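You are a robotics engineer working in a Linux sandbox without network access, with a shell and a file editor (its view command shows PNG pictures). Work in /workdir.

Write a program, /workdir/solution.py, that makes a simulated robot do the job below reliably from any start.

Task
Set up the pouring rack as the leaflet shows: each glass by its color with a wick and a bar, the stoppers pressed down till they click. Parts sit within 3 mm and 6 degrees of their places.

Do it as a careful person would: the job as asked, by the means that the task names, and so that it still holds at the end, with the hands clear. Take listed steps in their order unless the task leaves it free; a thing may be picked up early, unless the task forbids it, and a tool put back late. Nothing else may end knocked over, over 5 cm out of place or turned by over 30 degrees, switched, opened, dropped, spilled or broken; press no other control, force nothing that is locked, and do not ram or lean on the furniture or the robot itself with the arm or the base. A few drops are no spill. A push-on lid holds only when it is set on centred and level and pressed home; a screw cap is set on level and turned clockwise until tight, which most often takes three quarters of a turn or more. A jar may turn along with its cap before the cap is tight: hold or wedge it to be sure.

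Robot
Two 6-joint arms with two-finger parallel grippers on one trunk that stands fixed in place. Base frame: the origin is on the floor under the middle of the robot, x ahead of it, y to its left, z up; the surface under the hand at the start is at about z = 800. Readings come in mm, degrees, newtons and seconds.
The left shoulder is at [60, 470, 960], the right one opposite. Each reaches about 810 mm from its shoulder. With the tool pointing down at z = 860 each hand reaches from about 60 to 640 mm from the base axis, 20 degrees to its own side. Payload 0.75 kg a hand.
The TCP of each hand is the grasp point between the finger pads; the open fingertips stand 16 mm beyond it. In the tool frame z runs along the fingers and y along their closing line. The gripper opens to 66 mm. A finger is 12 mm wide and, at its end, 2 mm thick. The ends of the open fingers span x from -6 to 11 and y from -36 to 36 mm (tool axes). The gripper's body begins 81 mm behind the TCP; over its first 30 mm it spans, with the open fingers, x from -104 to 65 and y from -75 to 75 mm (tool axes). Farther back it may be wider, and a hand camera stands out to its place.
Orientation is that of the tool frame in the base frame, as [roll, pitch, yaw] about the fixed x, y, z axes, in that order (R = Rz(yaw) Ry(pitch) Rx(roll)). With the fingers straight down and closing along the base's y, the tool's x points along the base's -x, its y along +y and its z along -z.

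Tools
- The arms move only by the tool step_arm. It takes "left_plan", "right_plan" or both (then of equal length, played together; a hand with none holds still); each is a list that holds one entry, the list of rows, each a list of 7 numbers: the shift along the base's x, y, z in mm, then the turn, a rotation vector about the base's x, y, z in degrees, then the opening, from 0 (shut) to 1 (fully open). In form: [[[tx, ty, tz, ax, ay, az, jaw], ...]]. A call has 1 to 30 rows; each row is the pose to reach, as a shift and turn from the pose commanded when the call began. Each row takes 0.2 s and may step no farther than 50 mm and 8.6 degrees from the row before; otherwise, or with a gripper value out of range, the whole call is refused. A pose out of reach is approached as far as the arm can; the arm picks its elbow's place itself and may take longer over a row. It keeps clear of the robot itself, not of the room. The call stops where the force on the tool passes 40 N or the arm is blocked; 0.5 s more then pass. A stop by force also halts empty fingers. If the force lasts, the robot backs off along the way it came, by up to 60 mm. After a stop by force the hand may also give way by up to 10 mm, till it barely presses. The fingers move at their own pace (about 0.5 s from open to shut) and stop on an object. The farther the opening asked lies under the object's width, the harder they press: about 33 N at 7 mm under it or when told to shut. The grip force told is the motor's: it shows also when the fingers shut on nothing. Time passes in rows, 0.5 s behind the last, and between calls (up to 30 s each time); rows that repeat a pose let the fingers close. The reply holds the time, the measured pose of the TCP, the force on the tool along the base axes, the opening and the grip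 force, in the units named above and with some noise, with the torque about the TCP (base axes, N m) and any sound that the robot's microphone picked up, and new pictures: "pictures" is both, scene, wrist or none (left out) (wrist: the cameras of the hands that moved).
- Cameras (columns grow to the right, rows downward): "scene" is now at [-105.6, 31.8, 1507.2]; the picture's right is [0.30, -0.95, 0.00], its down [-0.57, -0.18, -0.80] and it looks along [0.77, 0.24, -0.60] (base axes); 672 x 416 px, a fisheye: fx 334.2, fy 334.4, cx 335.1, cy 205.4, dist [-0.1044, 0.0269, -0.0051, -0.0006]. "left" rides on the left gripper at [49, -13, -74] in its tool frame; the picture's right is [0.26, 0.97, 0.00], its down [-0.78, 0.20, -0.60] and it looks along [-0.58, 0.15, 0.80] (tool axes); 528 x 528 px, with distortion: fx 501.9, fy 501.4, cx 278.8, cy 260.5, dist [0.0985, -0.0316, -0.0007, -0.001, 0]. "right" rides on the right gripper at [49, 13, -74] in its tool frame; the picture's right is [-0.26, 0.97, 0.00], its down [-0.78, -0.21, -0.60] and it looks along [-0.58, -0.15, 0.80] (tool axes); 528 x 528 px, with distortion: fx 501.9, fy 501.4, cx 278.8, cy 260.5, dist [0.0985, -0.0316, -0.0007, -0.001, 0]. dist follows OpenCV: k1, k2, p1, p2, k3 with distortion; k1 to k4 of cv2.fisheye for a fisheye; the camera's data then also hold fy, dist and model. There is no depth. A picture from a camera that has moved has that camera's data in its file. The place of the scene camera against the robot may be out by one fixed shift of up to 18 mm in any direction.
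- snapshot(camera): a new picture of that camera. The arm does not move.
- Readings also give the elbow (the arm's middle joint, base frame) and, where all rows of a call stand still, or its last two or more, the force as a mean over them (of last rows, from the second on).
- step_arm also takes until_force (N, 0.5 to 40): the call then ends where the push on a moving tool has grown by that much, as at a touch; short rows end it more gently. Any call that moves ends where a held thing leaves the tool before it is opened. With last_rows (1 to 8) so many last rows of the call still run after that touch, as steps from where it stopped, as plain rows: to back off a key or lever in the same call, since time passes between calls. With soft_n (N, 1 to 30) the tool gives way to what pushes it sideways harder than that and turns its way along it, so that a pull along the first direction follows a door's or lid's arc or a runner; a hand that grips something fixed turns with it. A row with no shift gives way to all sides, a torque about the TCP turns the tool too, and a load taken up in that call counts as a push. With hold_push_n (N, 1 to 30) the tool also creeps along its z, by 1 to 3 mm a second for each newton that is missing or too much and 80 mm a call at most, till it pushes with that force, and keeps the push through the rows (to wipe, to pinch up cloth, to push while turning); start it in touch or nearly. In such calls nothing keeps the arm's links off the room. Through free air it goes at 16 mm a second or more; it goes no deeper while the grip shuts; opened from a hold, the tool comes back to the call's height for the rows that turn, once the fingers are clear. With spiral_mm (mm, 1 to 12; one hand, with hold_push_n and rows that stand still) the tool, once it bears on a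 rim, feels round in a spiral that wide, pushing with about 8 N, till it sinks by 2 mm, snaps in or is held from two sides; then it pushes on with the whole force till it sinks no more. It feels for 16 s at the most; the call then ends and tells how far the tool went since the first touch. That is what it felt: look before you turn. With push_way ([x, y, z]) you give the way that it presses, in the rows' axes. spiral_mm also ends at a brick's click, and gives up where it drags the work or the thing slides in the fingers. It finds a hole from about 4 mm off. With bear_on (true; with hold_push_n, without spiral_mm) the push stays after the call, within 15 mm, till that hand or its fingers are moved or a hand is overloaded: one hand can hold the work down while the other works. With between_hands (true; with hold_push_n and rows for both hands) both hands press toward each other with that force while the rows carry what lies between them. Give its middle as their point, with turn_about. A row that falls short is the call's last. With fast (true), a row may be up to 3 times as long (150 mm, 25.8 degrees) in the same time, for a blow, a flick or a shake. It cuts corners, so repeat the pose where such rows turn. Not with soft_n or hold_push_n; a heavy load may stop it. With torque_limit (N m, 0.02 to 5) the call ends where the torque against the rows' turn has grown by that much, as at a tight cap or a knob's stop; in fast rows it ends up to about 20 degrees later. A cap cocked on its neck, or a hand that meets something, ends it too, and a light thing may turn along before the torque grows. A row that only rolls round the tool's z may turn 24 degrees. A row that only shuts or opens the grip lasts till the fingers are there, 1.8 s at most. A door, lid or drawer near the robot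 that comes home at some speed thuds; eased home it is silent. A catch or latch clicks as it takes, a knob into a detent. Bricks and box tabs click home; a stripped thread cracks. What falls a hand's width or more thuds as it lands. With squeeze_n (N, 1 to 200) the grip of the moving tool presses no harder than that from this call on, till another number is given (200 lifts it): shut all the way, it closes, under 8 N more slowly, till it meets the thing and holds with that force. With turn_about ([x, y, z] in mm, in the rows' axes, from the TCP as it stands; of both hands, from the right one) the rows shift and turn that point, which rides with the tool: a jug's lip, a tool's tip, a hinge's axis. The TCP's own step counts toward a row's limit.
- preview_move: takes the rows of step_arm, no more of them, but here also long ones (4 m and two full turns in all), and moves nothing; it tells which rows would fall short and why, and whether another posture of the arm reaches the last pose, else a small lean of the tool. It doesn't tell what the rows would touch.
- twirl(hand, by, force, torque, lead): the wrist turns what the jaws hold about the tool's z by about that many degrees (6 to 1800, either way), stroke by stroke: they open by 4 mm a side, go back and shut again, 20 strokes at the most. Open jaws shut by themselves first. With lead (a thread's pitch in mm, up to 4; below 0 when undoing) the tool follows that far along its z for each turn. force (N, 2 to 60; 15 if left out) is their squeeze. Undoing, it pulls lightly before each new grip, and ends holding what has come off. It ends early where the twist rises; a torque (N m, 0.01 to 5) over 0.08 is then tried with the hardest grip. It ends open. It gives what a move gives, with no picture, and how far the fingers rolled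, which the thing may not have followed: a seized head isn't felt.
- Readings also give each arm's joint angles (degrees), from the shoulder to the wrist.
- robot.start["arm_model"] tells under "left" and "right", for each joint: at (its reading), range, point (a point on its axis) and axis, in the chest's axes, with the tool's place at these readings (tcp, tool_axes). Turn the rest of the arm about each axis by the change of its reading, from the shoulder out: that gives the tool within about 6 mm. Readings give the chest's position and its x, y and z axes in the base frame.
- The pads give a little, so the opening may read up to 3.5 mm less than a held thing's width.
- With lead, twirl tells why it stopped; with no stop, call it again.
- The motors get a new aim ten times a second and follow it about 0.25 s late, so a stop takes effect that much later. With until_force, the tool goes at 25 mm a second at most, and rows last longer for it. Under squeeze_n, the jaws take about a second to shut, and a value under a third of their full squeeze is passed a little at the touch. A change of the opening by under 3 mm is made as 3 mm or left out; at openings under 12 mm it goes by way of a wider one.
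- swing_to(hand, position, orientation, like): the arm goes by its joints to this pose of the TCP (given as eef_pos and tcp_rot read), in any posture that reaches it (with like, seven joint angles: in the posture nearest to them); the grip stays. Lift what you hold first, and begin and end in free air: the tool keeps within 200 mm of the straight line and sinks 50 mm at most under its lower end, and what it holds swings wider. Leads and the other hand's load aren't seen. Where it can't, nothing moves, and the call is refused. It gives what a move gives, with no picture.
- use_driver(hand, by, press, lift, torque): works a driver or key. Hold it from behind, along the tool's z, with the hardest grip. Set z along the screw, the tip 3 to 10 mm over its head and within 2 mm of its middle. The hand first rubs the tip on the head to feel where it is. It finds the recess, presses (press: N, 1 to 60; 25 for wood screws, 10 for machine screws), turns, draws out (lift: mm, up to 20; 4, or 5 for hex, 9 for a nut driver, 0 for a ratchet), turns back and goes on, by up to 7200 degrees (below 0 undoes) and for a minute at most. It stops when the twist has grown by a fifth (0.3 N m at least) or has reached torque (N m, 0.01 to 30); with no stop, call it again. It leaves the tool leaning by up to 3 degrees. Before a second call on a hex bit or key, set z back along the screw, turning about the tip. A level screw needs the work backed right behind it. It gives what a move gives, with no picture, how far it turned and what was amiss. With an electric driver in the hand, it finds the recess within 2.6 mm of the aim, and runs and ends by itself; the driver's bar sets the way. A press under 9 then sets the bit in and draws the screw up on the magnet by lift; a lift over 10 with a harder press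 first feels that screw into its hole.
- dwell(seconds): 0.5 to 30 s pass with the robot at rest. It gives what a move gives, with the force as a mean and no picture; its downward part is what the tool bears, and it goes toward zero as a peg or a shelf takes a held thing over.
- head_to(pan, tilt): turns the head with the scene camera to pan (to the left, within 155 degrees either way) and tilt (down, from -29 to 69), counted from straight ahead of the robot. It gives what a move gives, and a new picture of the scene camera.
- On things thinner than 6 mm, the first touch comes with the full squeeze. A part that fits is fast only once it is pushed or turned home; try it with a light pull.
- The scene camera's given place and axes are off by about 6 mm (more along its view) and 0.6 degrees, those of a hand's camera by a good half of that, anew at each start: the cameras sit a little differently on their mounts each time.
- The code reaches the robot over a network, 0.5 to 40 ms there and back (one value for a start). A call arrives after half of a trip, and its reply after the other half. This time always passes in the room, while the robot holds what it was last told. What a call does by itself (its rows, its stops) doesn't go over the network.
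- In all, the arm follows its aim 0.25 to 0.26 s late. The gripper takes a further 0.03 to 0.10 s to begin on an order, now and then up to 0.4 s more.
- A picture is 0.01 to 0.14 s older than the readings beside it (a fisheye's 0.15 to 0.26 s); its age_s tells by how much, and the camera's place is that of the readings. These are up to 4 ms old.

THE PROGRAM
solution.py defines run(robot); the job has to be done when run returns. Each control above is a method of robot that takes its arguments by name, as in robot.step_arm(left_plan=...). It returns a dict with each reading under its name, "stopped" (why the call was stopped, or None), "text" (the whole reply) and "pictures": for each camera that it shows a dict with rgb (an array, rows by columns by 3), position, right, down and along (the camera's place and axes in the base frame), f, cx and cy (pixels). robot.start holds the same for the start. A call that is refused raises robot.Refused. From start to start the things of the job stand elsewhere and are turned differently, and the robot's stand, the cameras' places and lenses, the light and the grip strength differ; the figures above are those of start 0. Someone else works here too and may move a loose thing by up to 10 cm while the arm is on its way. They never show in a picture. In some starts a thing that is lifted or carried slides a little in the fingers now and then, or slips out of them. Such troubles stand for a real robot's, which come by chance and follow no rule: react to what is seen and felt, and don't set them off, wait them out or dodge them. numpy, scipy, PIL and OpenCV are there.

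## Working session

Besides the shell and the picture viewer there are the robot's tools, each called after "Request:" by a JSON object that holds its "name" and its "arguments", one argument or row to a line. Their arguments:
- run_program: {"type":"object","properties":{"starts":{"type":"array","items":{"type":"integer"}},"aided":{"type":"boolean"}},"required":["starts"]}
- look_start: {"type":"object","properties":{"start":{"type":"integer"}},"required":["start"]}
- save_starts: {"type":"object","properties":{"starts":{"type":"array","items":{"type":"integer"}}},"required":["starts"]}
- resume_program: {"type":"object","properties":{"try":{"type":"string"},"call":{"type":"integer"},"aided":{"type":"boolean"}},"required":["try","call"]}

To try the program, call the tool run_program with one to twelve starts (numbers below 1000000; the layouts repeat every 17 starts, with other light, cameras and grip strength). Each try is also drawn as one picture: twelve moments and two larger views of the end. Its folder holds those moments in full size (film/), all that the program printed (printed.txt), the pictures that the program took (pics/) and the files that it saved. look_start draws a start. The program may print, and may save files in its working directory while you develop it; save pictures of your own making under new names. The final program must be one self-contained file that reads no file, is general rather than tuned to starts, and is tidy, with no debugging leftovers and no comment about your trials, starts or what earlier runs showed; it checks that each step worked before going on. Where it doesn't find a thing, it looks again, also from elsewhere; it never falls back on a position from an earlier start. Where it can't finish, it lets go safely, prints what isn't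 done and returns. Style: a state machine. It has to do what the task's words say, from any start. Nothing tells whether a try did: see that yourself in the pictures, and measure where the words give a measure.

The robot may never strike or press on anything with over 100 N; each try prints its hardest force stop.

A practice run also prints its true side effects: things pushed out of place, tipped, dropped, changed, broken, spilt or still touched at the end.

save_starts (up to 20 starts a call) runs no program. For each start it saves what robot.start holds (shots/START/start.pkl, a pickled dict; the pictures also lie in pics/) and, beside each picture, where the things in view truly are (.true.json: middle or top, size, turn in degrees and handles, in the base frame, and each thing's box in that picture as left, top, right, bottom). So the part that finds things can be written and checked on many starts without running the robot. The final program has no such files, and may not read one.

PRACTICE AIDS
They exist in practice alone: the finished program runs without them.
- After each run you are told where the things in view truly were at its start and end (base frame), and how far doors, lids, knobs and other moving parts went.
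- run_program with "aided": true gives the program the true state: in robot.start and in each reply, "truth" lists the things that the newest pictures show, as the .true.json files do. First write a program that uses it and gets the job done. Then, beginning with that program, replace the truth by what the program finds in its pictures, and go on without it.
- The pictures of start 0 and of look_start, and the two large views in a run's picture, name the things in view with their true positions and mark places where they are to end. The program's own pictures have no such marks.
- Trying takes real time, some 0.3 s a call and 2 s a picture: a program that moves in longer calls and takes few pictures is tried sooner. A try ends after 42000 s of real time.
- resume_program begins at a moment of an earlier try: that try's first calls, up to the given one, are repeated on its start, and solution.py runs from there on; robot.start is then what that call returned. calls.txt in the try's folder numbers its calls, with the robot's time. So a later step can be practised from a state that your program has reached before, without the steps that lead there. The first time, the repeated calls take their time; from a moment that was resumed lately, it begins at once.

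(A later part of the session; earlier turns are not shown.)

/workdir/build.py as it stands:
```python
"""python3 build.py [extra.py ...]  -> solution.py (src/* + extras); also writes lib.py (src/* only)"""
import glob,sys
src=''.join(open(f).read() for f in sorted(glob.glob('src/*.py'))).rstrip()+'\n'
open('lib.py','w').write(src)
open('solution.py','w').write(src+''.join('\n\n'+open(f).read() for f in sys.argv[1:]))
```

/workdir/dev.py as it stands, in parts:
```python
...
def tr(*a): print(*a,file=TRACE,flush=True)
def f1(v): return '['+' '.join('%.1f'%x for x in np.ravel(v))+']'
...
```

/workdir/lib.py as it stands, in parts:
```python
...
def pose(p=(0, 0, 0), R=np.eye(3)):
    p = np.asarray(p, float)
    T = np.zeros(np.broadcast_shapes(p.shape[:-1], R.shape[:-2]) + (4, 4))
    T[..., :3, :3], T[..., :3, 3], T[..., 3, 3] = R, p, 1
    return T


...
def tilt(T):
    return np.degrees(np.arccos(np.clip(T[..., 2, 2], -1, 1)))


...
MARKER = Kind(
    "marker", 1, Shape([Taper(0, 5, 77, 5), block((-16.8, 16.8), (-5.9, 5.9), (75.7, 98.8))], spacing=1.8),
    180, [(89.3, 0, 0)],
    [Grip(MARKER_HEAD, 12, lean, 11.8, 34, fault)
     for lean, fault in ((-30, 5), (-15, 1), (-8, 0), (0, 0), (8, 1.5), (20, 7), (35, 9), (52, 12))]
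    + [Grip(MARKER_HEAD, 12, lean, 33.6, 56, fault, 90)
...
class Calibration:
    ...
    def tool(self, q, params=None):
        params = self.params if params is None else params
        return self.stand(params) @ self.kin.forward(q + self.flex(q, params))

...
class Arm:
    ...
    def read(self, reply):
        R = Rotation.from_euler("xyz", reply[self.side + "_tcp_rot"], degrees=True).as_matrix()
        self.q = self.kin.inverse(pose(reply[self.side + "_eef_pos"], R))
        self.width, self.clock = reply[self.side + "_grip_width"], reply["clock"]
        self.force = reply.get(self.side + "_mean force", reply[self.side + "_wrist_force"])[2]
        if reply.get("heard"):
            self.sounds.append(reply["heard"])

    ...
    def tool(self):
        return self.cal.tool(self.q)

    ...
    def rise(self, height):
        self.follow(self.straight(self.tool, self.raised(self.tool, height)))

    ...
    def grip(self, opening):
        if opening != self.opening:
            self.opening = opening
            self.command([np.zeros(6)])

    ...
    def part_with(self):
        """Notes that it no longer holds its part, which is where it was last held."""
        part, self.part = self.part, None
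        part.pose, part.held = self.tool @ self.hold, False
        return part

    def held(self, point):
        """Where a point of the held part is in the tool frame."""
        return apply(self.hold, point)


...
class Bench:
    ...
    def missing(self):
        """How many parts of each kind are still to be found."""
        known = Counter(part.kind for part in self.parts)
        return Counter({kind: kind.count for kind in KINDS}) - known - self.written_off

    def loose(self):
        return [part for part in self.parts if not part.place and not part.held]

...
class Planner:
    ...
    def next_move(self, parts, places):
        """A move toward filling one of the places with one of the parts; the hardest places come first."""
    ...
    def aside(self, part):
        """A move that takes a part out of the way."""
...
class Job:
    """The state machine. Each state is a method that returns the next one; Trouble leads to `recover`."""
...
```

View /workdir/tmp/a.png

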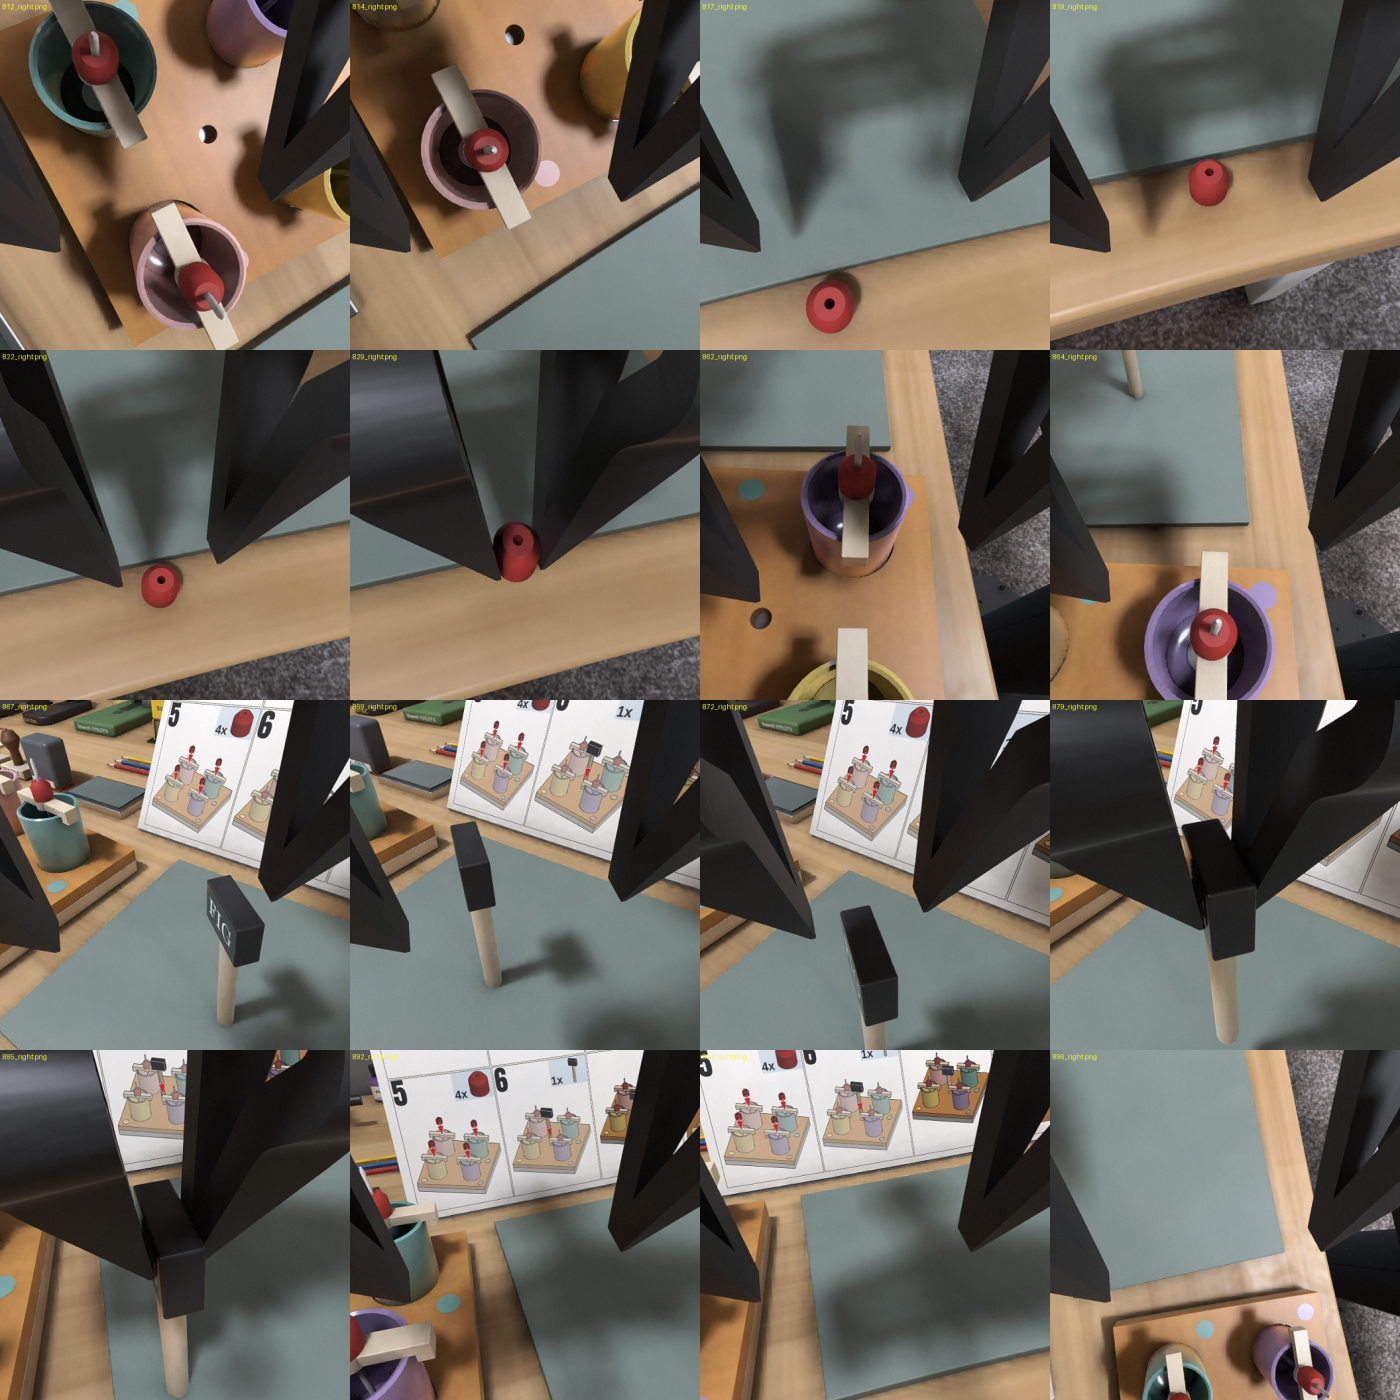

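```bash
cd /workdir; sed -n 838,843p runs/039_start91/calls.txt; cat > solution.py <<'E'
def run(robot):
    def show(tag,r):
        print(tag,r.get('clock'),r.get('right_eef_pos'),r.get('right_tcp_rot'),r.get('right_grip_width'),r.get('right_wrist_force'),[(x['centre'],x['tilt'],x['yaw']) for x in r.get('truth',[]) if 'marker' in x['name']])
    show('start',robot.start)
    for w in (9,13,16,19,24,34):
        show(w,robot.step_arm(right_plan=[[[0,0,0,0,0,0,w/66]]],pictures='wrist'))
E
cat exp_from.py; cat exp_drop.py | head -40
```

```text
838 1301.1 s step_arm
839 1302.2 s step_arm
840 1303.5 s step_arm
841 1305.4 s step_arm
842 1335.3 s step_arm
843 1339.4 s step_arm
# dev: go on from the recorded state of an earlier run (FROM=(run,call)), at a call where no part is held
def restore(J,L,i):
    b=J.bench; KIND={k.name:k for k in KINDS}
    for arm in J.arms:
        arm.cal.params=[r['cal'] for n,kw,r,t in L if 'cal' in r][-1][arm.side]
        arm.read([r for n,kw,r,t in L[:i+1] if arm.side+'_eef_pos' in r][-1]); arm.sounds=[]; arm.opening=min(66.0,round(arm.width))
    J.arm=[a for a in J.arms if a.side==[r['side'] for n,kw,r,t in L[:i+1] if 'side' in r][-1]][0]
    B=[r['bench'] for n,kw,r,t in L[:i+1] if 'bench' in r][-1]; b.rack,b.mats,b.leaflet=B['rack'],B['mats'],B['leaflet']
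    b.dots=B.get('dots') or {s:np.ones(3) for s in SEATS}
    for (k,T,s),placed in zip(B['parts'],B['placed']):
        p=Part(KIND[k],T); p.seat=s; b.parts.append(p)
    for p,placed in sorted(zip(b.parts,B['placed']),key=lambda x:0):
        if placed:
            pl=min((pl for st in J.steps for pl in st if pl.kind is p.kind),key=lambda pl:norm((b.rack@pl.local-p.pose)[:3,3]))
            to=b.rack@pl.local; c=J.planner.table(p,to)+np.array([g.fault for g in p.kind.grips]) if p.kind in (BAR,MARKER) else np.zeros((1,1,1))
            a,t,g=np.unravel_index(c.argmin(),c.shape)
            pl.fill(Move(J.arms[a],p,p.kind.grips[g],np.eye(4),to@p.kind.turns[t],pl))
class Live(Rec):
    def __init__(s,robot,L,i):
        s.robot=robot; s.Refused=robot.Refused; s.tag=''; s.old=[]; s.start=L[0][2]; s.log=list(L[:i+1])
def run(robot):
    global JOB
    L=pickle.load(open(f'/workdir/runs/{FROM[0]}/log.pkl','rb')); R=Live(robot,L,FROM[1]); JOB=Job(R); restore(JOB,L,FROM[1])
    JOB.overview=JOB.choose
    try: JOB.run()
    finally: R.save()
# dev: one part of each kind is dropped from about 80 mm as its carry begins
_carry=Job.carry; DROPS={}
def carry(self):
    arm=self.arm; kind=arm.part.kind
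    if not DROPS:
        rng=np.random.default_rng(int(abs(self.robot.start['left_eef_pos'][0]*10+self.bench.rack[0,3]*1000)))
        DROPS.update({k:rng.integers(k.count) if k.name in DROP_KINDS else -1 for k in KINDS}); DROPS['rng']=rng
    DROPS[kind]-=1
    if DROPS[kind]==-1:
        self.robot.tag='drop'; tr('DROP',kind.name,len(self.robot.log))
        arm.rise(DROPS['rng'].uniform(35,55)); arm.grip(arm.width+5); arm.grip(0); raise Trouble('dropped on purpose')
    return _carry(self)
carry.__name__='carry'; Job.carry=carry
Job.TIME_LIMIT=5000
```

Request:
{"name": "resume_program", "arguments": {
  "try": "039_start91",
  "call": 839,
  "aided": true
}}

```text
start 91: the program ran to its end; ended at 1309 s after 6 calls; force stops 0; side effects: none; picture: runs/041_start91/film.png
truly, at the start (base frame, mm): pouring rack middle [420.0, -74.0, 814.0], turned 7.0 degrees; pink votive glass middle [481.0, 104.0, 841.0], turned 177.0 degrees; votive wick middle [354.0, 335.0, 857.0], turned -88.0 degrees; wick bar middle [487.0, -212.0, 814.0], turned -10.0 degrees; teal votive glass middle [495.0, 348.0, 841.0], turned 151.0 degrees; votive wick middle [357.0, 257.0, 857.0], turned -88.0 degrees; wick bar middle [509.0, -312.0, 811.0], turned -167.0 degrees; yellow votive glass middle [455.0, 183.0, 841.0], turned -88.0 degrees; votive wick middle [360.0, 180.0, 857.0], turned -88.0 degrees; wick bar middle [472.0, -356.0, 814.0], turned -1.0 degrees; purple votive glass middle [452.0, 261.0, 841.0], turned -88.0 degrees; votive wick middle [364.0, 102.0, 857.0], turned -88.0 degrees; wick bar middle [424.0, -431.0, 814.0], turned -118.0 degrees; scent marker middle [329.0, -327.0, 857.0], turned 64.0 degrees; wick stopper middle [305.0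, -241.0, 807.0], turned -147.0 degrees; wick stopper middle [343.0, -280.0, 815.0], turned 42.0 degrees
truly, at the end (base frame, mm): pouring rack middle [420.0, -74.0, 814.0], turned 7.0 degrees; pink votive glass middle [367.0, -33.0, 849.0], turned -175.0 degrees; votive wick middle [461.0, -21.0, 871.0], turned 116.0 degrees; wick bar middle [473.0, -115.0, 882.0], turned 7.0 degrees; teal votive glass middle [461.0, -21.0, 849.0], turned 129.0 degrees; votive wick middle [368.0, -33.0, 871.0], turned 176.0 degrees; wick bar middle [462.0, -22.0, 882.0], turned -173.0 degrees; yellow votive glass middle [378.0, -129.0, 849.0], turned 114.0 degrees; votive wick middle [379.0, -129.0, 871.0], turned -49.0 degrees; wick bar middle [379.0, -128.0, 882.0], turned 7.0 degrees; purple votive glass middle [473.0, -115.0, 849.0], turned -95.0 degrees; votive wick middle [472.0, -115.0, 871.0], turned -93.0 degrees; wick bar middle [368.0, -33.0, 882.0], turned 8.0 degrees; scent marker middle [439.0, -311.0, 857.0], turned -46.0 degrees; bar board middle [427.0, -361.0, 810.0], turned -91.0 degrees; leaflet middle [658.0, -340.0, 933.0], turned -90.0 degrees
start 1302.2 [441.4, -315.7, 898.0] [-177.5, 2.0, 137.4] 10.9 [1.1, -0.3, 5.9] [([439.0, -311.0, 858.0], 0, -45.0)]
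9 1303.4 [441.6, -315.4, 897.9] [-177.6, 2.0, 137.4] 11.2 [1.5, -0.7, 6.2] [([439.0, -311.0, 858.0], 0, -45.0)]
13 1304.7 [441.5, -315.1, 897.2] [-177.7, 1.9, 137.3] 13.3 [1.0, -0.6, 2.1] [([439.0, -310.0, 858.0], 0, -46.0)]
16 1306.0 [441.2, -314.9, 896.7] [-177.5, 2.0, 137.2] 16.2 [0.8, -0.4, 1.6] [([440.0, -310.0, 858.0], 1, -46.0)]
19 1306.7 [440.9, -314.3, 896.7] [-177.6, 1.9, 137.1] 19.2 [0.1, -0.2, 1.4] [([439.0, -311.0, 857.0], 0, -46.0)]
24 1307.6 [440.7, -314.8, 896.4] [-177.4, 1.9, 137.2] 24.1 [-0.2, -0.6, 1.1] [([439.0, -311.0, 857.0], 0, -46.0)]
34 1308.5 [440.4, -314.4, 896.3] [-177.5, 1.8, 137.2] 34.2 [0.2, 0.0, 1.5] [([439.0, -311.0, 857.0], 0, -46.0)]
```

```bash
cd /workdir && cat > solution.py <<'E'
def run(robot):
    def show(tag,r):
        print(tag,r.get('clock'),r.get('right_eef_pos'),r.get('right_grip_width'),r.get('right_wrist_force'),[(x['centre'],x['tilt'],x['yaw']) for x in r.get('truth',[]) if 'marker' in x['name']])
    for w in (34,34):
        show(w,robot.step_arm(right_plan=[[[0,0,0,0,0,0,w/66]]*3],pictures='wrist'))
E
```

```text
(no output)
```

Request:
{"name": "resume_program", "arguments": {
  "try": "039_start91",
  "call": 839,
  "aided": true
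}}

```text
start 91: the program ran to its end; ended at 1305 s after 2 calls; force stops 0; side effects: none; picture: runs/042_start91/film.png
truly, at the start (base frame, mm): pouring rack middle [420.0, -74.0, 814.0], turned 7.0 degrees; pink votive glass middle [481.0, 104.0, 841.0], turned 177.0 degrees; votive wick middle [354.0, 335.0, 857.0], turned -88.0 degrees; wick bar middle [487.0, -212.0, 814.0], turned -10.0 degrees; teal votive glass middle [495.0, 348.0, 841.0], turned 151.0 degrees; votive wick middle [357.0, 257.0, 857.0], turned -88.0 degrees; wick bar middle [509.0, -312.0, 811.0], turned -167.0 degrees; yellow votive glass middle [455.0, 183.0, 841.0], turned -88.0 degrees; votive wick middle [360.0, 180.0, 857.0], turned -88.0 degrees; wick bar middle [472.0, -356.0, 814.0], turned -1.0 degrees; purple votive glass middle [452.0, 261.0, 841.0], turned -88.0 degrees; votive wick middle [364.0, 102.0, 857.0], turned -88.0 degrees; wick bar middle [424.0, -431.0, 814.0], turned -118.0 degrees; scent marker middle [329.0, -327.0, 857.0], turned 64.0 degrees; wick stopper middle [305.0, -241.0, 807.0], turned -147.0 degrees; wick stopper middle [343.0, -280.0, 815.0], turned 42.0 degrees
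truly, at the end (base frame, mm): pouring rack middle [420.0, -74.0, 814.0], turned 7.0 degrees; pink votive glass middle [367.0, -33.0, 849.0], turned -175.0 degrees; wick bar middle [473.0, -115.0, 882.0], turned 7.0 degrees; teal votive glass middle [461.0, -21.0, 849.0], turned 129.0 degrees; wick bar middle [462.0, -22.0, 882.0], turned -173.0 degrees; yellow votive glass middle [378.0, -129.0, 849.0], turned 114.0 degrees; wick bar middle [379.0, -128.0, 882.0], turned 7.0 degrees; purple votive glass middle [473.0, -115.0, 849.0], turned -95.0 degrees; wick bar middle [368.0, -33.0, 882.0], turned 8.0 degrees; scent marker middle [439.0, -312.0, 858.0], turned -45.0 degrees; bar board middle [427.0, -361.0, 810.0], turned -91.0 degrees; leaflet middle [658.0, -340.0, 933.0], turned -90.0 degrees; open ink pad middle [605.0, -40.0, 807.0], turned -90.0 degrees; blunt pencil middle [697.0, -30.0, 803.0], turned 0.0 degrees; blunt pencil middle [715.0, -30.0, 803.0], turned 0.0 degrees; glass board middle [409.0, 221.0, 804.0], turned -88.0 degrees
34 1303.5 [441.0, -314.9, 897.2] 33.8 [1.1, 0.3, 2.1] [([439.0, -311.0, 858.0], 0, -45.0)]
34 1304.6 [440.8, -314.9, 897.0] 33.8 [1.7, -0.2, 2.0] [([439.0, -312.0, 858.0], 1, -45.0)]
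```

```bash
cd /workdir && export OMP_NUM_THREADS=1 OPENBLAS_NUM_THREADS=1 && cat > exp_rel.py <<'E'
# dev: the marker is set down again and again, with several ways of letting go
RNG=np.random.default_rng(5); CYC=[0]; Job.TIME_LIMIT=9000
def mk(r): return ([(x['centre'],x['tilt']) for x in r.get('truth',[]) if 'marker' in x['name']] or [None])[0]
def choose(self):
    b,pl=self.bench,self.planner; self.move=None; self.troubles=0; self.robot.tag='choose'
    if len(self.robot.log)>LIMIT: return None
    if b.missing()[MARKER]: return self.search
    b.lost.clear(); ms=[p for p in b.loose() if p.kind is MARKER]
    if not ms: return None
    m=ms[0]; pl.setbacks.clear()
    if tilt(m.pose)>25: self.move=pl.next_move([m],self.steps[-1])
    else:
        for a in self.arms:
            for g in MARKER.grips: pl.setbacks[m,a,g]=RNG.uniform(0,4)+20*(a.side=='left')
        self.move=pl.aside(m)
    return self.locate if self.move else None
choose.__name__='choose'; Job.choose=choose
def release(self):
    arm,move,L=self.arm,self.move,self.robot.log; self.robot.tag='release'
    v=VARIANTS[CYC[0]%len(VARIANTS)]; CYC[0]+=1; n=len(L)-1; before=mk(L[-1][2]); push=arm.push
    off=arm.off(arm.held(0*Z),move.to[:3,3]); tl=tilt(arm.tool@arm.hold); w=arm.width; arm.part_with()
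    if v=='steps': arm.grip(w+3.2); arm.grip(w+6.5)
    if v=='one': arm.grip(w+4)
    mid=mk(L[-1][2]); arm.grip(move.grip.opening); after=mk(L[-1][2]); arm.rise(45); end=mk(L[-1][2])
    if tilt(move.to)<20:
        tr('REL',v,n,'w%.0f'%move.grip.width,'lean',round(np.degrees(np.arctan2(np.hypot(*move.grip.pose[:2,2]),-move.grip.pose[2,2]))),'push %.1f'%push,'off',f1(off),'tilt %.1f'%tl,'true',[x and x[1] for x in (before,mid,after,end)],'z',before and before[0][2]-move.to[2,3],'FELL' if not end or end[1]>10 else '')
    return self.choose
release.__name__='release'; Job.release=release
E
echo "LIMIT=900; VARIANTS=['plain','steps','one']" > tmp/cfg.py; python3 build.py rec.py dev.py tmp/cfg.py exp_rel.py; python3 -c "import ast;ast.parse(open('solution.py').read())"
```

```text
(no output)
```

Request:
{"name": "run_program", "arguments": {
  "starts": [102,104,105,110,117],
  "aided": true
}}

```text
start 102: the program ran to its end; ended at 1669 s after 922 calls; force stops 0; side effects: none; picture: runs/043_start102/film.png
truly, at the start (base frame, mm): pouring rack middle [412.0, 20.0, 814.0], turned -94.0 degrees; pink votive glass middle [501.0, 218.0, 841.0], turned -75.0 degrees; votive wick middle [371.0, 444.0, 857.0], turned -89.0 degrees; wick bar middle [448.0, -131.0, 811.0], turned -94.0 degrees; teal votive glass middle [503.0, 462.0, 841.0], turned 114.0 degrees; votive wick middle [372.0, 366.0, 857.0], turned -89.0 degrees; wick bar middle [475.0, -205.0, 814.0], turned 0.0 degrees; yellow votive glass middle [468.0, 289.0, 841.0], turned -89.0 degrees; votive wick middle [373.0, 288.0, 857.0], turned -89.0 degrees; wick bar middle [530.0, -283.0, 814.0], turned -95.0 degrees; purple votive glass middle [501.0, 365.0, 841.0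], turned -116.0 degrees; votive wick middle [374.0, 210.0, 857.0], turned -89.0 degrees; wick bar middle [489.0, -362.0, 814.0], turned -18.0 degrees; scent marker middle [411.0, -228.0, 857.0], turned 51.0 degrees; wick stopper middle [394.0, -164.0, 815.0], turned 47.0 degrees; wick stopper middle [362.0, -270.0, 815.0], turned -132.0 degrees
truly, at the end (base frame, mm): pouring rack middle [412.0, 20.0, 814.0], turned -94.0 degrees; pink votive glass middle [501.0, 218.0, 841.0], turned -75.0 degrees; votive wick middle [371.0, 444.0, 857.0], turned -89.0 degrees; wick bar middle [448.0, -130.0, 811.0], turned -93.0 degrees; teal votive glass middle [503.0, 462.0, 841.0], turned 114.0 degrees; votive wick middle [372.0, 366.0, 857.0], turned -89.0 degrees; wick bar middle [475.0, -205.0, 814.0], turned 0.0 degrees; yellow votive glass middle [468.0, 289.0, 841.0], turned -89.0 degrees; votive wick middle [373.0, 288.0, 857.0], turned -89.0 degrees; wick bar middle [530.0, -283.0, 814.0], turned -95.0 degrees; purple votive glass middle [501.0, 365.0, 841.0], turned -116.0 degrees; votive wick middle [374.0, 210.0, 857.0], turned -89.0 degrees; wick bar middle [489.0, -362.0, 814.0], turned -18.0 degrees; scent marker middle [419.0, -302.0, 858.0], turned -45.0 degrees; wick stopper middle [362.0, -270.0, 815.0], turned -132.0 degrees; wick stopper middle [316.0, -324.0, 807.0], turned -59.0 degrees
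pick: the fingers shut to 10.9 mm on the marker
pick: the fingers shut to 0.0 mm on the marker
Not done: glass of the teal seat, glass of the pink seat, glass of the purple seat, glass of the yellow seat, wick of the teal seat, wick of the pink seat, wick of the purple seat, wick of the yellow seat, bar of the teal seat, bar of the pink seat, bar of the purple seat, bar of the yellow seat, stopper of the teal seat, stopper of the pink seat, stopper of the purple seat, stopper of the yellow seat, marker
calls 923 cpu 293 MB 209

start 104: the program ran to its end; ended at 2103 s after 902 calls; force stops 0; side effects: none; picture: runs/043_start104/film.png
truly, at the start (base frame, mm): pouring rack middle [367.0, 32.0, 814.0], turned -89.0 degrees; pink votive glass middle [430.0, 205.0, 841.0], turned -84.0 degrees; votive wick middle [310.0, 427.0, 857.0], turned -84.0 degrees; wick bar middle [386.0, -128.0, 814.0], turned -1.0 degrees; teal votive glass middle [432.0, 478.0, 841.0], turned -38.0 degrees; votive wick middle [318.0, 350.0, 857.0], turned -84.0 degrees; wick bar middle [435.0, -223.0, 814.0], turned -83.0 degrees; yellow votive glass middle [421.0, 283.0, 841.0], turned -84.0 degrees; votive wick middle [327.0, 272.0, 857.0], turned -84.0 degrees; wick bar middle [395.0, -306.0, 814.0], turned -7.0 degrees; purple votive glass middle [442.0, 366.0, 841.0], turned 30.0 degrees; votive wick middle [335.0, 195.0, 857.0], turned -84.0 degrees; wick bar middle [420.0, -384.0, 814.0], turned 8.0 degrees; scent marker middle [373.0, -248.0, 857.0], turned 37.0 degrees; wick stopper middle [324.0, -206.0, 815.0], turned 18.0 degrees; wick stopper middle [275.0, -246.0, 815.0], turned -119.0 degrees
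truly, at the end (base frame, mm): pouring rack middle [367.0, 32.0, 814.0], turned -89.0 degrees; pink votive glass middle [430.0, 205.0, 841.0], turned -84.0 degrees; votive wick middle [310.0, 427.0, 857.0], turned -84.0 degrees; wick bar middle [386.0, -128.0, 814.0], turned -1.0 degrees; teal votive glass middle [432.0, 478.0, 841.0], turned -38.0 degrees; votive wick middle [318.0, 350.0, 857.0], turned -84.0 degrees; wick bar middle [435.0, -223.0, 814.0], turned -83.0 degrees; yellow votive glass middle [421.0, 283.0, 841.0], turned -84.0 degrees; votive wick middle [327.0, 272.0, 857.0], turned -84.0 degrees; wick bar middle [395.0, -306.0, 814.0], turned -7.0 degrees; purple votive glass middle [442.0, 366.0, 841.0], turned 30.0 degrees; votive wick middle [335.0, 195.0, 857.0], turned -84.0 degrees; wick bar middle [420.0, -384.0, 814.0], turned 8.0 degrees; scent marker middle [344.0, -237.0, 821.0], turned 4.0 degrees; wick stopper middle [324.0, -206.0, 815.0], turned 17.0 degrees; wick stopper middle [275.0, -246.0, 815.0], turned -119.0 degrees
pick: the fingers shut to 11.0 mm on the marker
pick: the fingers shut to 11.0 mm on the marker
pick: the fingers shut to 11.0 mm on the marker
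pick: the fingers shut to 10.7 mm on the marker
pick: the fingers shut to 10.7 mm on the marker
pick: the fingers shut to 11.0 mm on the marker
pick: the fingers shut to 11.0 mm on the marker
pick: the fingers shut to 11.0 mm on the marker
pick: the fingers shut to 11.0 mm on the marker
pick: the fingers shut to 10.7 mm on the marker
pick: the fingers shut to 11.0 mm on the marker
pick: the fingers shut to 11.0 mm on the marker
pick: the fingers shut to 11.0 mm on the marker
pick: the fingers shut to 11.0 mm on the marker
pick: the fingers shut to 11.0 mm on the marker
pick: the fingers shut to 11.0 mm on the marker
pick: the fingers shut to 11.0 mm on the marker
pick: the fingers shut to 11.0 mm on the marker
pick: the fingers shut to 11.0 mm on the marker
pick: the fingers shut to 11.0 mm on the marker
pick: the fingers shut to 11.0 mm on the marker
pick: the fingers shut to 11.0 mm on the marker
pick: the fingers shut to 10.7 mm on the marker
pick: the fingers shut to 11.0 mm on the marker
pick: the fingers shut to 10.7 mm on the marker
pick: the fingers shut to 10.7 mm on the marker
pick: the fingers shut to 10.7 mm on the marker
pick: the fingers shut to 11.0 mm on the marker
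pick: the fingers shut to 10.7 mm on the marker
pick: the fingers shut to 11.0 mm on the marker
Not done: glass of the teal seat, glass of the pink seat, glass of the purple seat, glass of the yellow seat, wick of the teal seat, wick of the pink seat, wick of the purple seat, wick of the yellow seat, bar of the teal seat, bar of the pink seat, bar of the purple seat, bar of the yellow seat, stopper of the teal seat, stopper of the pink seat, stopper of the purple seat, stopper of the yellow seat, marker
calls 903 cpu 826 MB 223

start 105: the program ran to its end; ended at 952 s after 556 calls; force stops 0; side effects: none; picture: runs/043_start105/film.png
truly, at the start (base frame, mm): pouring rack middle [374.0, 25.0, 814.0], turned -87.0 degrees; pink votive glass middle [480.0, 199.0, 841.0], turned 107.0 degrees; votive wick middle [323.0, 426.0, 857.0], turned -88.0 degrees; wick bar middle [418.0, -123.0, 811.0], turned 124.0 degrees; teal votive glass middle [449.0, 442.0, 841.0], turned 109.0 degrees; votive wick middle [326.0, 348.0, 857.0], turned -88.0 degrees; wick bar middle [425.0, -205.0, 814.0], turned 0.0 degrees; yellow votive glass middle [424.0, 275.0, 841.0], turned -88.0 degrees; votive wick middle [329.0, 271.0, 857.0], turned -88.0 degrees; wick bar middle [425.0, -265.0, 814.0], turned 0.0 degrees; purple votive glass middle [452.0, 362.0, 841.0], turned -91.0 degrees; votive wick middle [333.0, 193.0, 857.0], turned -88.0 degrees; wick bar middle [453.0, -343.0, 814.0], turned -168.0 degrees; scent marker middle [352.0, -158.0, 857.0], turned 132.0 degrees; wick stopper middle [322.0, -116.0, 815.0], turned -90.0 degrees; wick stopper middle [289.0, -200.0, 815.0], turned 86.0 degrees
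truly, at the end (base frame, mm): pouring rack middle [374.0, 25.0, 814.0], turned -87.0 degrees; pink votive glass middle [480.0, 199.0, 841.0], turned 107.0 degrees; votive wick middle [323.0, 426.0, 857.0], turned -88.0 degrees; wick bar middle [417.0, -123.0, 811.0], turned 123.0 degrees; teal votive glass middle [449.0, 442.0, 841.0], turned 109.0 degrees; votive wick middle [326.0, 348.0, 857.0], turned -88.0 degrees; wick bar middle [426.0, -206.0, 814.0], turned -2.0 degrees; yellow votive glass middle [424.0, 275.0, 841.0], turned -88.0 degrees; votive wick middle [329.0, 271.0, 857.0], turned -88.0 degrees; wick bar middle [425.0, -265.0, 814.0], turned 0.0 degrees; purple votive glass middle [452.0, 362.0, 841.0], turned -91.0 degrees; votive wick middle [333.0, 193.0, 857.0], turned -88.0 degrees; wick bar middle [453.0, -343.0, 814.0], turned -168.0 degrees; scent marker middle [370.0, -119.0, 815.0], turned 38.0 degrees; wick stopper middle [321.0, -116.0, 815.0], turned -90.0 degrees; wick stopper middle [289.0, -200.0, 815.0], turned 86.0 degrees
pick: the fingers shut to 19.1 mm on the marker
Not done: glass of the teal seat, glass of the pink seat, glass of the purple seat, glass of the yellow seat, wick of the teal seat, wick of the pink seat, wick of the purple seat, wick of the yellow seat, bar of the teal seat, bar of the pink seat, bar of the purple seat, bar of the yellow seat, stopper of the teal seat, stopper of the pink seat, stopper of the purple seat, stopper of the yellow seat, marker
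calls 557 cpu 201 MB 204

start 110: the program ran to its end; ended at 1372 s after 917 calls; force stops 0; side effects: none; picture: runs/043_start110/film.png
truly, at the start (base frame, mm): pouring rack middle [393.0, -27.0, 814.0], turned -88.0 degrees; pink votive glass middle [430.0, 122.0, 841.0], turned -93.0 degrees; votive wick middle [323.0, 381.0, 857.0], turned -94.0 degrees; wick bar middle [430.0, -183.0, 814.0], turned -52.0 degrees; teal votive glass middle [412.0, 431.0, 838.0], turned -149.0 degrees; votive wick middle [318.0, 304.0, 857.0], turned -94.0 degrees; wick bar middle [408.0, -255.0, 814.0], turned 3.0 degrees; yellow votive glass middle [386.0, 230.0, 841.0], turned -93.0 degrees; votive wick middle [313.0, 226.0, 857.0], turned -94.0 degrees; wick bar middle [411.0, -315.0, 814.0], turned 3.0 degrees; purple votive glass middle [413.0, 297.0, 841.0], turned -94.0 degrees; votive wick middle [308.0, 148.0, 857.0], turned -94.0 degrees; wick bar middle [414.0, -375.0, 814.0], turned 3.0 degrees; scent marker middle [461.0, -420.0, 857.0], turned 55.0 degrees; wick stopper middle [342.0, -178.0, 815.0], turned -90.0 degrees; wick stopper middle [335.0, -326.0, 815.0], turned -43.0 degrees
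truly, at the end (base frame, mm): pouring rack middle [393.0, -27.0, 814.0], turned -88.0 degrees; pink votive glass middle [430.0, 122.0, 841.0], turned -93.0 degrees; votive wick middle [323.0, 381.0, 857.0], turned -94.0 degrees; wick bar middle [430.0, -182.0, 814.0], turned -52.0 degrees; teal votive glass middle [412.0, 431.0, 838.0], turned -149.0 degrees; votive wick middle [318.0, 304.0, 857.0], turned -94.0 degrees; wick bar middle [407.0, -255.0, 814.0], turned 3.0 degrees; yellow votive glass middle [386.0, 230.0, 841.0], turned -93.0 degrees; votive wick middle [313.0, 226.0, 857.0], turned -94.0 degrees; wick bar middle [411.0, -315.0, 814.0], turned 3.0 degrees; purple votive glass middle [413.0, 297.0, 841.0], turned -94.0 degrees; votive wick middle [308.0, 148.0, 857.0], turned -94.0 degrees; wick bar middle [414.0, -375.0, 814.0], turned 3.0 degrees; scent marker middle [292.0, -206.0, 857.0], turned -45.0 degrees; wick stopper middle [341.0, -178.0, 815.0], turned -90.0 degrees; wick stopper middle [335.0, -326.0, 815.0], turned -43.0 degrees
Not done: glass of the teal seat, glass of the pink seat, glass of the purple seat, glass of the yellow seat, wick of the teal seat, wick of the pink seat, wick of the purple seat, wick of the yellow seat, bar of the teal seat, bar of the pink seat, bar of the purple seat, bar of the yellow seat, stopper of the teal seat, stopper of the pink seat, stopper of the purple seat, stopper of the yellow seat, marker
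calls 918 cpu 132 MB 191

start 117: the program ran to its end; ended at 337 s after 168 calls; force stops 0; side effects: none; picture: runs/043_start117/film.png
truly, at the start (base frame, mm): pouring rack middle [430.0, -30.0, 814.0], turned -90.0 degrees; pink votive glass middle [492.0, 130.0, 841.0], turned -155.0 degrees; votive wick middle [362.0, 388.0, 857.0], turned -90.0 degrees; wick bar middle [482.0, -170.0, 811.0], turned 144.0 degrees; teal votive glass middle [457.0, 389.0, 841.0], turned -90.0 degrees; votive wick middle [362.0, 310.0, 857.0], turned -90.0 degrees; wick bar middle [475.0, -255.0, 814.0], turned 0.0 degrees; yellow votive glass middle [509.0, 239.0, 841.0], turned 6.0 degrees; votive wick middle [363.0, 232.0, 857.0], turned -90.0 degrees; wick bar middle [509.0, -323.0, 814.0], turned -149.0 degrees; purple votive glass middle [431.0, 263.0, 841.0], turned 2.0 degrees; votive wick middle [363.0, 154.0, 857.0], turned -90.0 degrees; wick bar middle [475.0, -375.0, 814.0], turned 0.0 degrees; scent marker middle [409.0, -182.0, 857.0], turned -37.0 degrees; wick stopper middle [402.0, -230.0, 815.0], turned -67.0 degrees; wick stopper middle [317.0, -333.0, 807.0], turned -90.0 degrees
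truly, at the end (base frame, mm): pouring rack middle [430.0, -30.0, 814.0], turned -90.0 degrees; pink votive glass middle [492.0, 130.0, 841.0], turned -155.0 degrees; votive wick middle [362.0, 388.0, 857.0], turned -90.0 degrees; wick bar middle [482.0, -170.0, 811.0], turned 144.0 degrees; teal votive glass middle [457.0, 389.0, 841.0], turned -90.0 degrees; votive wick middle [362.0, 310.0, 857.0], turned -90.0 degrees; wick bar middle [475.0, -255.0, 814.0], turned 0.0 degrees; yellow votive glass middle [509.0, 239.0, 841.0], turned 6.0 degrees; votive wick middle [363.0, 232.0, 857.0], turned -90.0 degrees; wick bar middle [510.0, -323.0, 814.0], turned -149.0 degrees; purple votive glass middle [431.0, 263.0, 841.0], turned 2.0 degrees; votive wick middle [363.0, 154.0, 857.0], turned -90.0 degrees; wick bar middle [474.0, -391.0, 814.0], turned -24.0 degrees; scent marker middle [468.0, -333.0, 824.0], turned -97.0 degrees; bar board middle [430.0, -320.0, 810.0], turned -90.0 degrees; leaflet middle [658.0, -290.0, 933.0], turned -90.0 degrees
Not done: glass of the teal seat, glass of the pink seat, glass of the purple seat, glass of the yellow seat, wick of the teal seat, wick of the pink seat, wick of the purple seat, wick of the yellow seat, bar of the teal seat, bar of the pink seat, bar of the purple seat, bar of the yellow seat, stopper of the teal seat, stopper of the pink seat, stopper of the purple seat, stopper of the yellow seat, marker
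calls 169 cpu 144 MB 202
```

```bash
cd /workdir; for s in 102 104 105 110 117; do echo "== $s"; grep "^REL" runs/043_start$s/trace.txt | cut -c5-; done
```

```text
== 102
plain 136 w12 lean 20 push -0.2 off [0.1 0.6 -0.4] tilt 0.6 true [1, 1, 1, 1] z 50.0 
steps 161 w12 lean 52 push -0.1 off [0.2 -0.5 0.9] tilt 0.3 true [0, 0, 0, 0] z 50.0 
one 187 w34 lean 15 push 0.4 off [0.7 -0.5 -0.5] tilt 0.2 true [0, 0, 0, 0] z 51.0 
plain 212 w34 lean 12 push 1.6 off [1.2 0.5 0.5] tilt 0.2 true [0, 0, 0, 0] z 50.0 
steps 237 w12 lean 20 push 0.2 off [0.9 0.1 -0.8] tilt 0.4 true [1, 1, 1, 1] z 51.0 
one 263 w12 lean 35 push 1.3 off [0.5 0.1 0.6] tilt 0.9 true [0, 1, 2, 1] z 50.0 
plain 292 w12 lean 30 push -0.2 off [-1.1 2.0 -0.9] tilt 0.7 true [1, 1, 0, 0] z 50.0 
steps 319 w12 lean 8 push 0.4 off [0.8 -0.4 -0.0] tilt 0.3 true [0, 0, 1, 1] z 51.0 
one 346 w12 lean 15 push 0.7 off [-1.9 -0.3 -0.3] tilt 0.1 true [1, 1, 1, 0] z 50.0 
plain 374 w12 lean 8 push 0.1 off [1.2 0.0 0.6] tilt 0.5 true [1, 1, 1, 0] z 50.0 
steps 400 w34 lean 19 push -1.3 off [2.6 1.9 0.1] tilt 1.3 true [1, 1, 1, 1] z 50.0 
one 427 w12 lean 20 push 0.1 off [0.2 0.9 0.4] tilt 0.3 true [0, 2, 2, 2] z 50.0 
plain 454 w12 lean 20 push -0.2 off [0.3 0.1 -0.5] tilt 0.2 true [0, 0, 88, 81] z 51.0 FELL
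steps 677 w34 lean 52 push 0.8 off [0.7 -0.3 0.5] tilt 0.6 true [1, 0, 0, 0] z 50.0 
one 707 w34 lean 19 push -0.4 off [1.2 0.2 -0.6] tilt 0.0 true [0, 1, 1, 1] z 51.0 
plain 736 w12 lean 30 push 0.7 off [0.9 -0.3 -0.2] tilt 0.1 true [1, 1, 1, 0] z 50.0 
steps 762 w12 lean 20 push -0.0 off [-0.2 -0.1 0.1] tilt 0.3 true [0, 1, 0, 0] z 50.0 
one 788 w12 lean 8 push 0.4 off [1.4 -0.5 -0.4] tilt 0.4 true [1, 0, 1, 0] z 50.0 
plain 814 w12 lean 30 push 0.5 off [1.2 0.2 -0.2] tilt 0.3 true [1, 1, 1, 1] z 50.0 
steps 840 w12 lean 0 push 0.2 off [0.1 -0.4 -0.6] tilt 0.4 true [1, 3, 3, 3] z 51.0 
one 866 w34 lean 12 push -0.1 off [0.0 -0.9 -0.6] tilt 0.2 true [1, 1, 1, 0] z 51.0 
plain 893 w34 lean 19 push 0.4 off [0.0 0.7 0.2] tilt 0.4 true [1, 1, 0, 0] z 50.0 
steps 918 w12 lean 20 push 0.1 off [1.3 -0.0 0.3] tilt 0.8 true [1, 0, 1, 1] z 50.0 
== 104
plain 135 w12 lean 20 push -0.3 off [0.4 -0.4 0.2] tilt 0.5 true [1, 1, 0, 1] z 50.0 
steps 159 w12 lean 52 push -0.1 off [0.3 0.1 0.3] tilt 0.5 true [1, 2, 2, 2] z 50.0 
one 185 w34 lean 15 push -0.0 off [-0.3 0.1 -0.3] tilt 0.3 true [1, 1, 0, 1] z 52.0 
plain 210 w34 lean 12 push -0.2 off [-0.9 0.1 -0.4] tilt 0.4 true [1, 1, 1, 0] z 51.0 
steps 235 w12 lean 20 push -0.3 off [-0.4 0.2 0.3] tilt 0.4 true [1, 0, 0, 1] z 50.0 
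one 287 w12 lean 0 push -0.1 off [-0.6 -0.5 -0.7] tilt 0.5 true [1, 2, 81, 81] z 51.0 FELL
== 105
plain 134 w12 lean 20 push -0.0 off [-0.7 0.7 -0.5] tilt 0.5 true [1, 1, 1, 0] z 50.0 
steps 160 w12 lean 52 push -0.1 off [-0.0 -0.3 -0.6] tilt 0.3 true [0, 1, 1, 1] z 50.0 
one 186 w34 lean 15 push 0.7 off [0.9 0.2 -0.7] tilt 0.5 true [0, 1, 0, 0] z 50.0 
plain 211 w34 lean 12 push 1.7 off [-0.5 -1.0 0.1] tilt 0.2 true [0, 0, 0, 0] z 49.0 
steps 236 w12 lean 20 push -0.4 off [-0.7 -0.1 -0.3] tilt 0.4 true [1, 0, 0, 0] z 50.0 
one 262 w12 lean 35 push 0.4 off [0.5 0.2 0.3] tilt 0.2 true [1, 1, 0, 0] z 50.0 
plain 289 w12 lean 0 push 0.1 off [0.1 -0.4 -0.0] tilt 0.4 true [1, 1, 0, 1] z 50.0 
steps 313 w12 lean 8 push 0.6 off [-0.5 -0.3 -1.3] tilt 0.1 true [1, 1, 1, 1] z 51.0 
one 340 w12 lean 15 push 1.3 off [-0.6 -0.5 -0.2] tilt 0.8 true [0, 0, 0, 0] z 50.0 
plain 367 w12 lean 8 push -1.1 off [2.4 0.4 -0.4] tilt 0.3 true [0, 0, 0, 1] z 50.0 
steps 391 w34 lean 19 push 0.1 off [-0.3 0.2 -0.5] tilt 0.3 true [0, 2, 3, 3] z 50.0 
one 418 w12 lean 20 push 1.7 off [-0.4 0.6 -0.1] tilt 0.3 true [0, 1, 0, 1] z 49.0 
plain 443 w12 lean 20 push 0.1 off [0.2 0.5 -0.5] tilt 0.3 true [1, 1, 1, 0] z 50.0 
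steps 469 w12 lean 8 push -1.3 off [-0.8 -2.8 -0.7] tilt 0.7 true [1, 1, 6, 90] z 50.0 FELL
one 534 w34 lean 52 push 1.0 off [1.2 -0.3 -0.4] tilt 0.5 true [1, 6, 87, 87] z 50.0 FELL
== 110
plain 139 w12 lean 20 push -0.3 off [0.1 -1.8 -0.4] tilt 0.3 true [1, 1, 2, 1] z 50.0 
steps 163 w12 lean 52 push 0.4 off [-0.4 0.4 -0.8] tilt 1.1 true [1, 3, 3, 3] z 50.0 
one 189 w34 lean 15 push 0.3 off [-0.3 -1.3 -1.2] tilt 0.2 true [0, 0, 0, 0] z 51.0 
plain 215 w34 lean 12 push 0.5 off [-0.1 -1.0 -0.2] tilt 0.7 true [0, 0, 1, 1] z 50.0 
steps 241 w12 lean 20 push 0.4 off [0.6 -1.5 -0.8] tilt 0.5 true [1, 0, 0, 0] z 50.0 
one 267 w12 lean 35 push 1.1 off [-1.5 0.0 -0.0] tilt 0.4 true [1, 1, 1, 1] z 50.0 
plain 294 w12 lean 0 push 0.0 off [-0.3 -0.4 -0.4] tilt 0.7 true [1, 1, 0, 0] z 50.0 
steps 320 w12 lean 8 push 0.0 off [0.6 -0.3 0.3] tilt 0.1 true [0, 0, 0, 0] z 50.0 
one 347 w12 lean 15 push 0.7 off [-1.5 0.1 -0.5] tilt 0.6 true [0, 1, 1, 1] z 50.0 
plain 374 w12 lean 8 push -0.2 off [0.1 0.1 -0.4] tilt 0.2 true [0, 0, 0, 0] z 51.0 
steps 398 w34 lean 19 push 0.0 off [-0.5 0.2 -0.6] tilt 0.5 true [1, 1, 2, 2] z 50.0 
one 425 w12 lean 20 push 1.4 off [-0.2 -0.2 -0.9] tilt 0.5 true [1, 0, 0, 0] z 50.0 
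plain 451 w12 lean 20 push 0.5 off [1.1 -0.2 0.0] tilt 0.8 true [1, 1, 1, 1] z 50.0 
steps 475 w12 lean 8 push 0.5 off [-0.2 0.1 -0.0] tilt 0.2 true [0, 0, 0, 0] z 50.0 
one 501 w34 lean 19 push 0.5 off [0.7 -0.1 -0.3] tilt 0.5 true [0, 0, 0, 0] z 50.0 
plain 526 w34 lean 12 push 1.5 off [0.4 -0.1 0.1] tilt 0.3 true [1, 1, 1, 0] z 50.0 
steps 551 w12 lean 20 push 0.8 off [-0.3 0.8 -0.2] tilt 0.8 true [1, 0, 1, 0] z 50.0 
one 577 w12 lean 8 push 0.1 off [-0.6 -0.4 -0.5] tilt 0.3 true [1, 0, 2, 2] z 50.0 
plain 604 w12 lean 30 push 0.2 off [0.4 -1.1 -1.1] tilt 0.7 true [1, 1, 2, 0] z 50.0 
steps 631 w12 lean 0 push 0.9 off [0.4 0.5 0.1] tilt 0.6 true [0, 0, 0, 0] z 50.0 
one 657 w34 lean 12 push 0.4 off [-0.2 0.3 0.2] tilt 0.8 true [1, 3, 3, 3] z 50.0 
plain 682 w34 lean 19 push -0.2 off [1.4 0.6 -0.6] tilt 0.2 true [0, 0, 0, 0] z 50.0 
steps 709 w12 lean 20 push 1.9 off [0.5 -0.2 -0.1] tilt 0.3 true [0, 0, 0, 0] z 50.0 
one 736 w12 lean 0 push 0.2 off [-0.6 -0.2 -0.1] tilt 0.4 true [0, 0, 0, 0] z 50.0 
plain 761 w34 lean 12 push 2.0 off [0.5 -0.4 -0.2] tilt 0.2 true [1, 1, 0, 1] z 50.0 
steps 786 w12 lean 8 push -0.1 off [-0.6 -0.6 -0.2] tilt 0.5 true [0, 0, 0, 0] z 50.0 
one 814 w34 lean 24 push 0.9 off [-0.2 0.4 -0.1] tilt 0.1 true [1, 1, 1, 1] z 50.0 
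plain 839 w34 lean 8 push 1.8 off [-0.5 -0.2 0.3] tilt 0.5 true [0, 0, 0, 0] z 50.0 
steps 863 w12 lean 15 push 1.4 off [-1.4 0.0 0.0] tilt 0.3 true [1, 0, 0, 0] z 50.0 
one 889 w34 lean 0 push -0.0 off [0.2 -0.8 -0.5] tilt 0.4 true [0, 0, 0, 0] z 51.0 
plain 915 w12 lean 8 push 0.4 off [-0.8 0.1 -0.6] tilt 0.2 true [0, 0, 0, 0] z 50.0 
== 117
plain 161 w12 lean 52 push 0.0 off [0.9 -0.7 -0.3] tilt 0.4 true [0, 0, 7, 86] z 50.0 FELL
```

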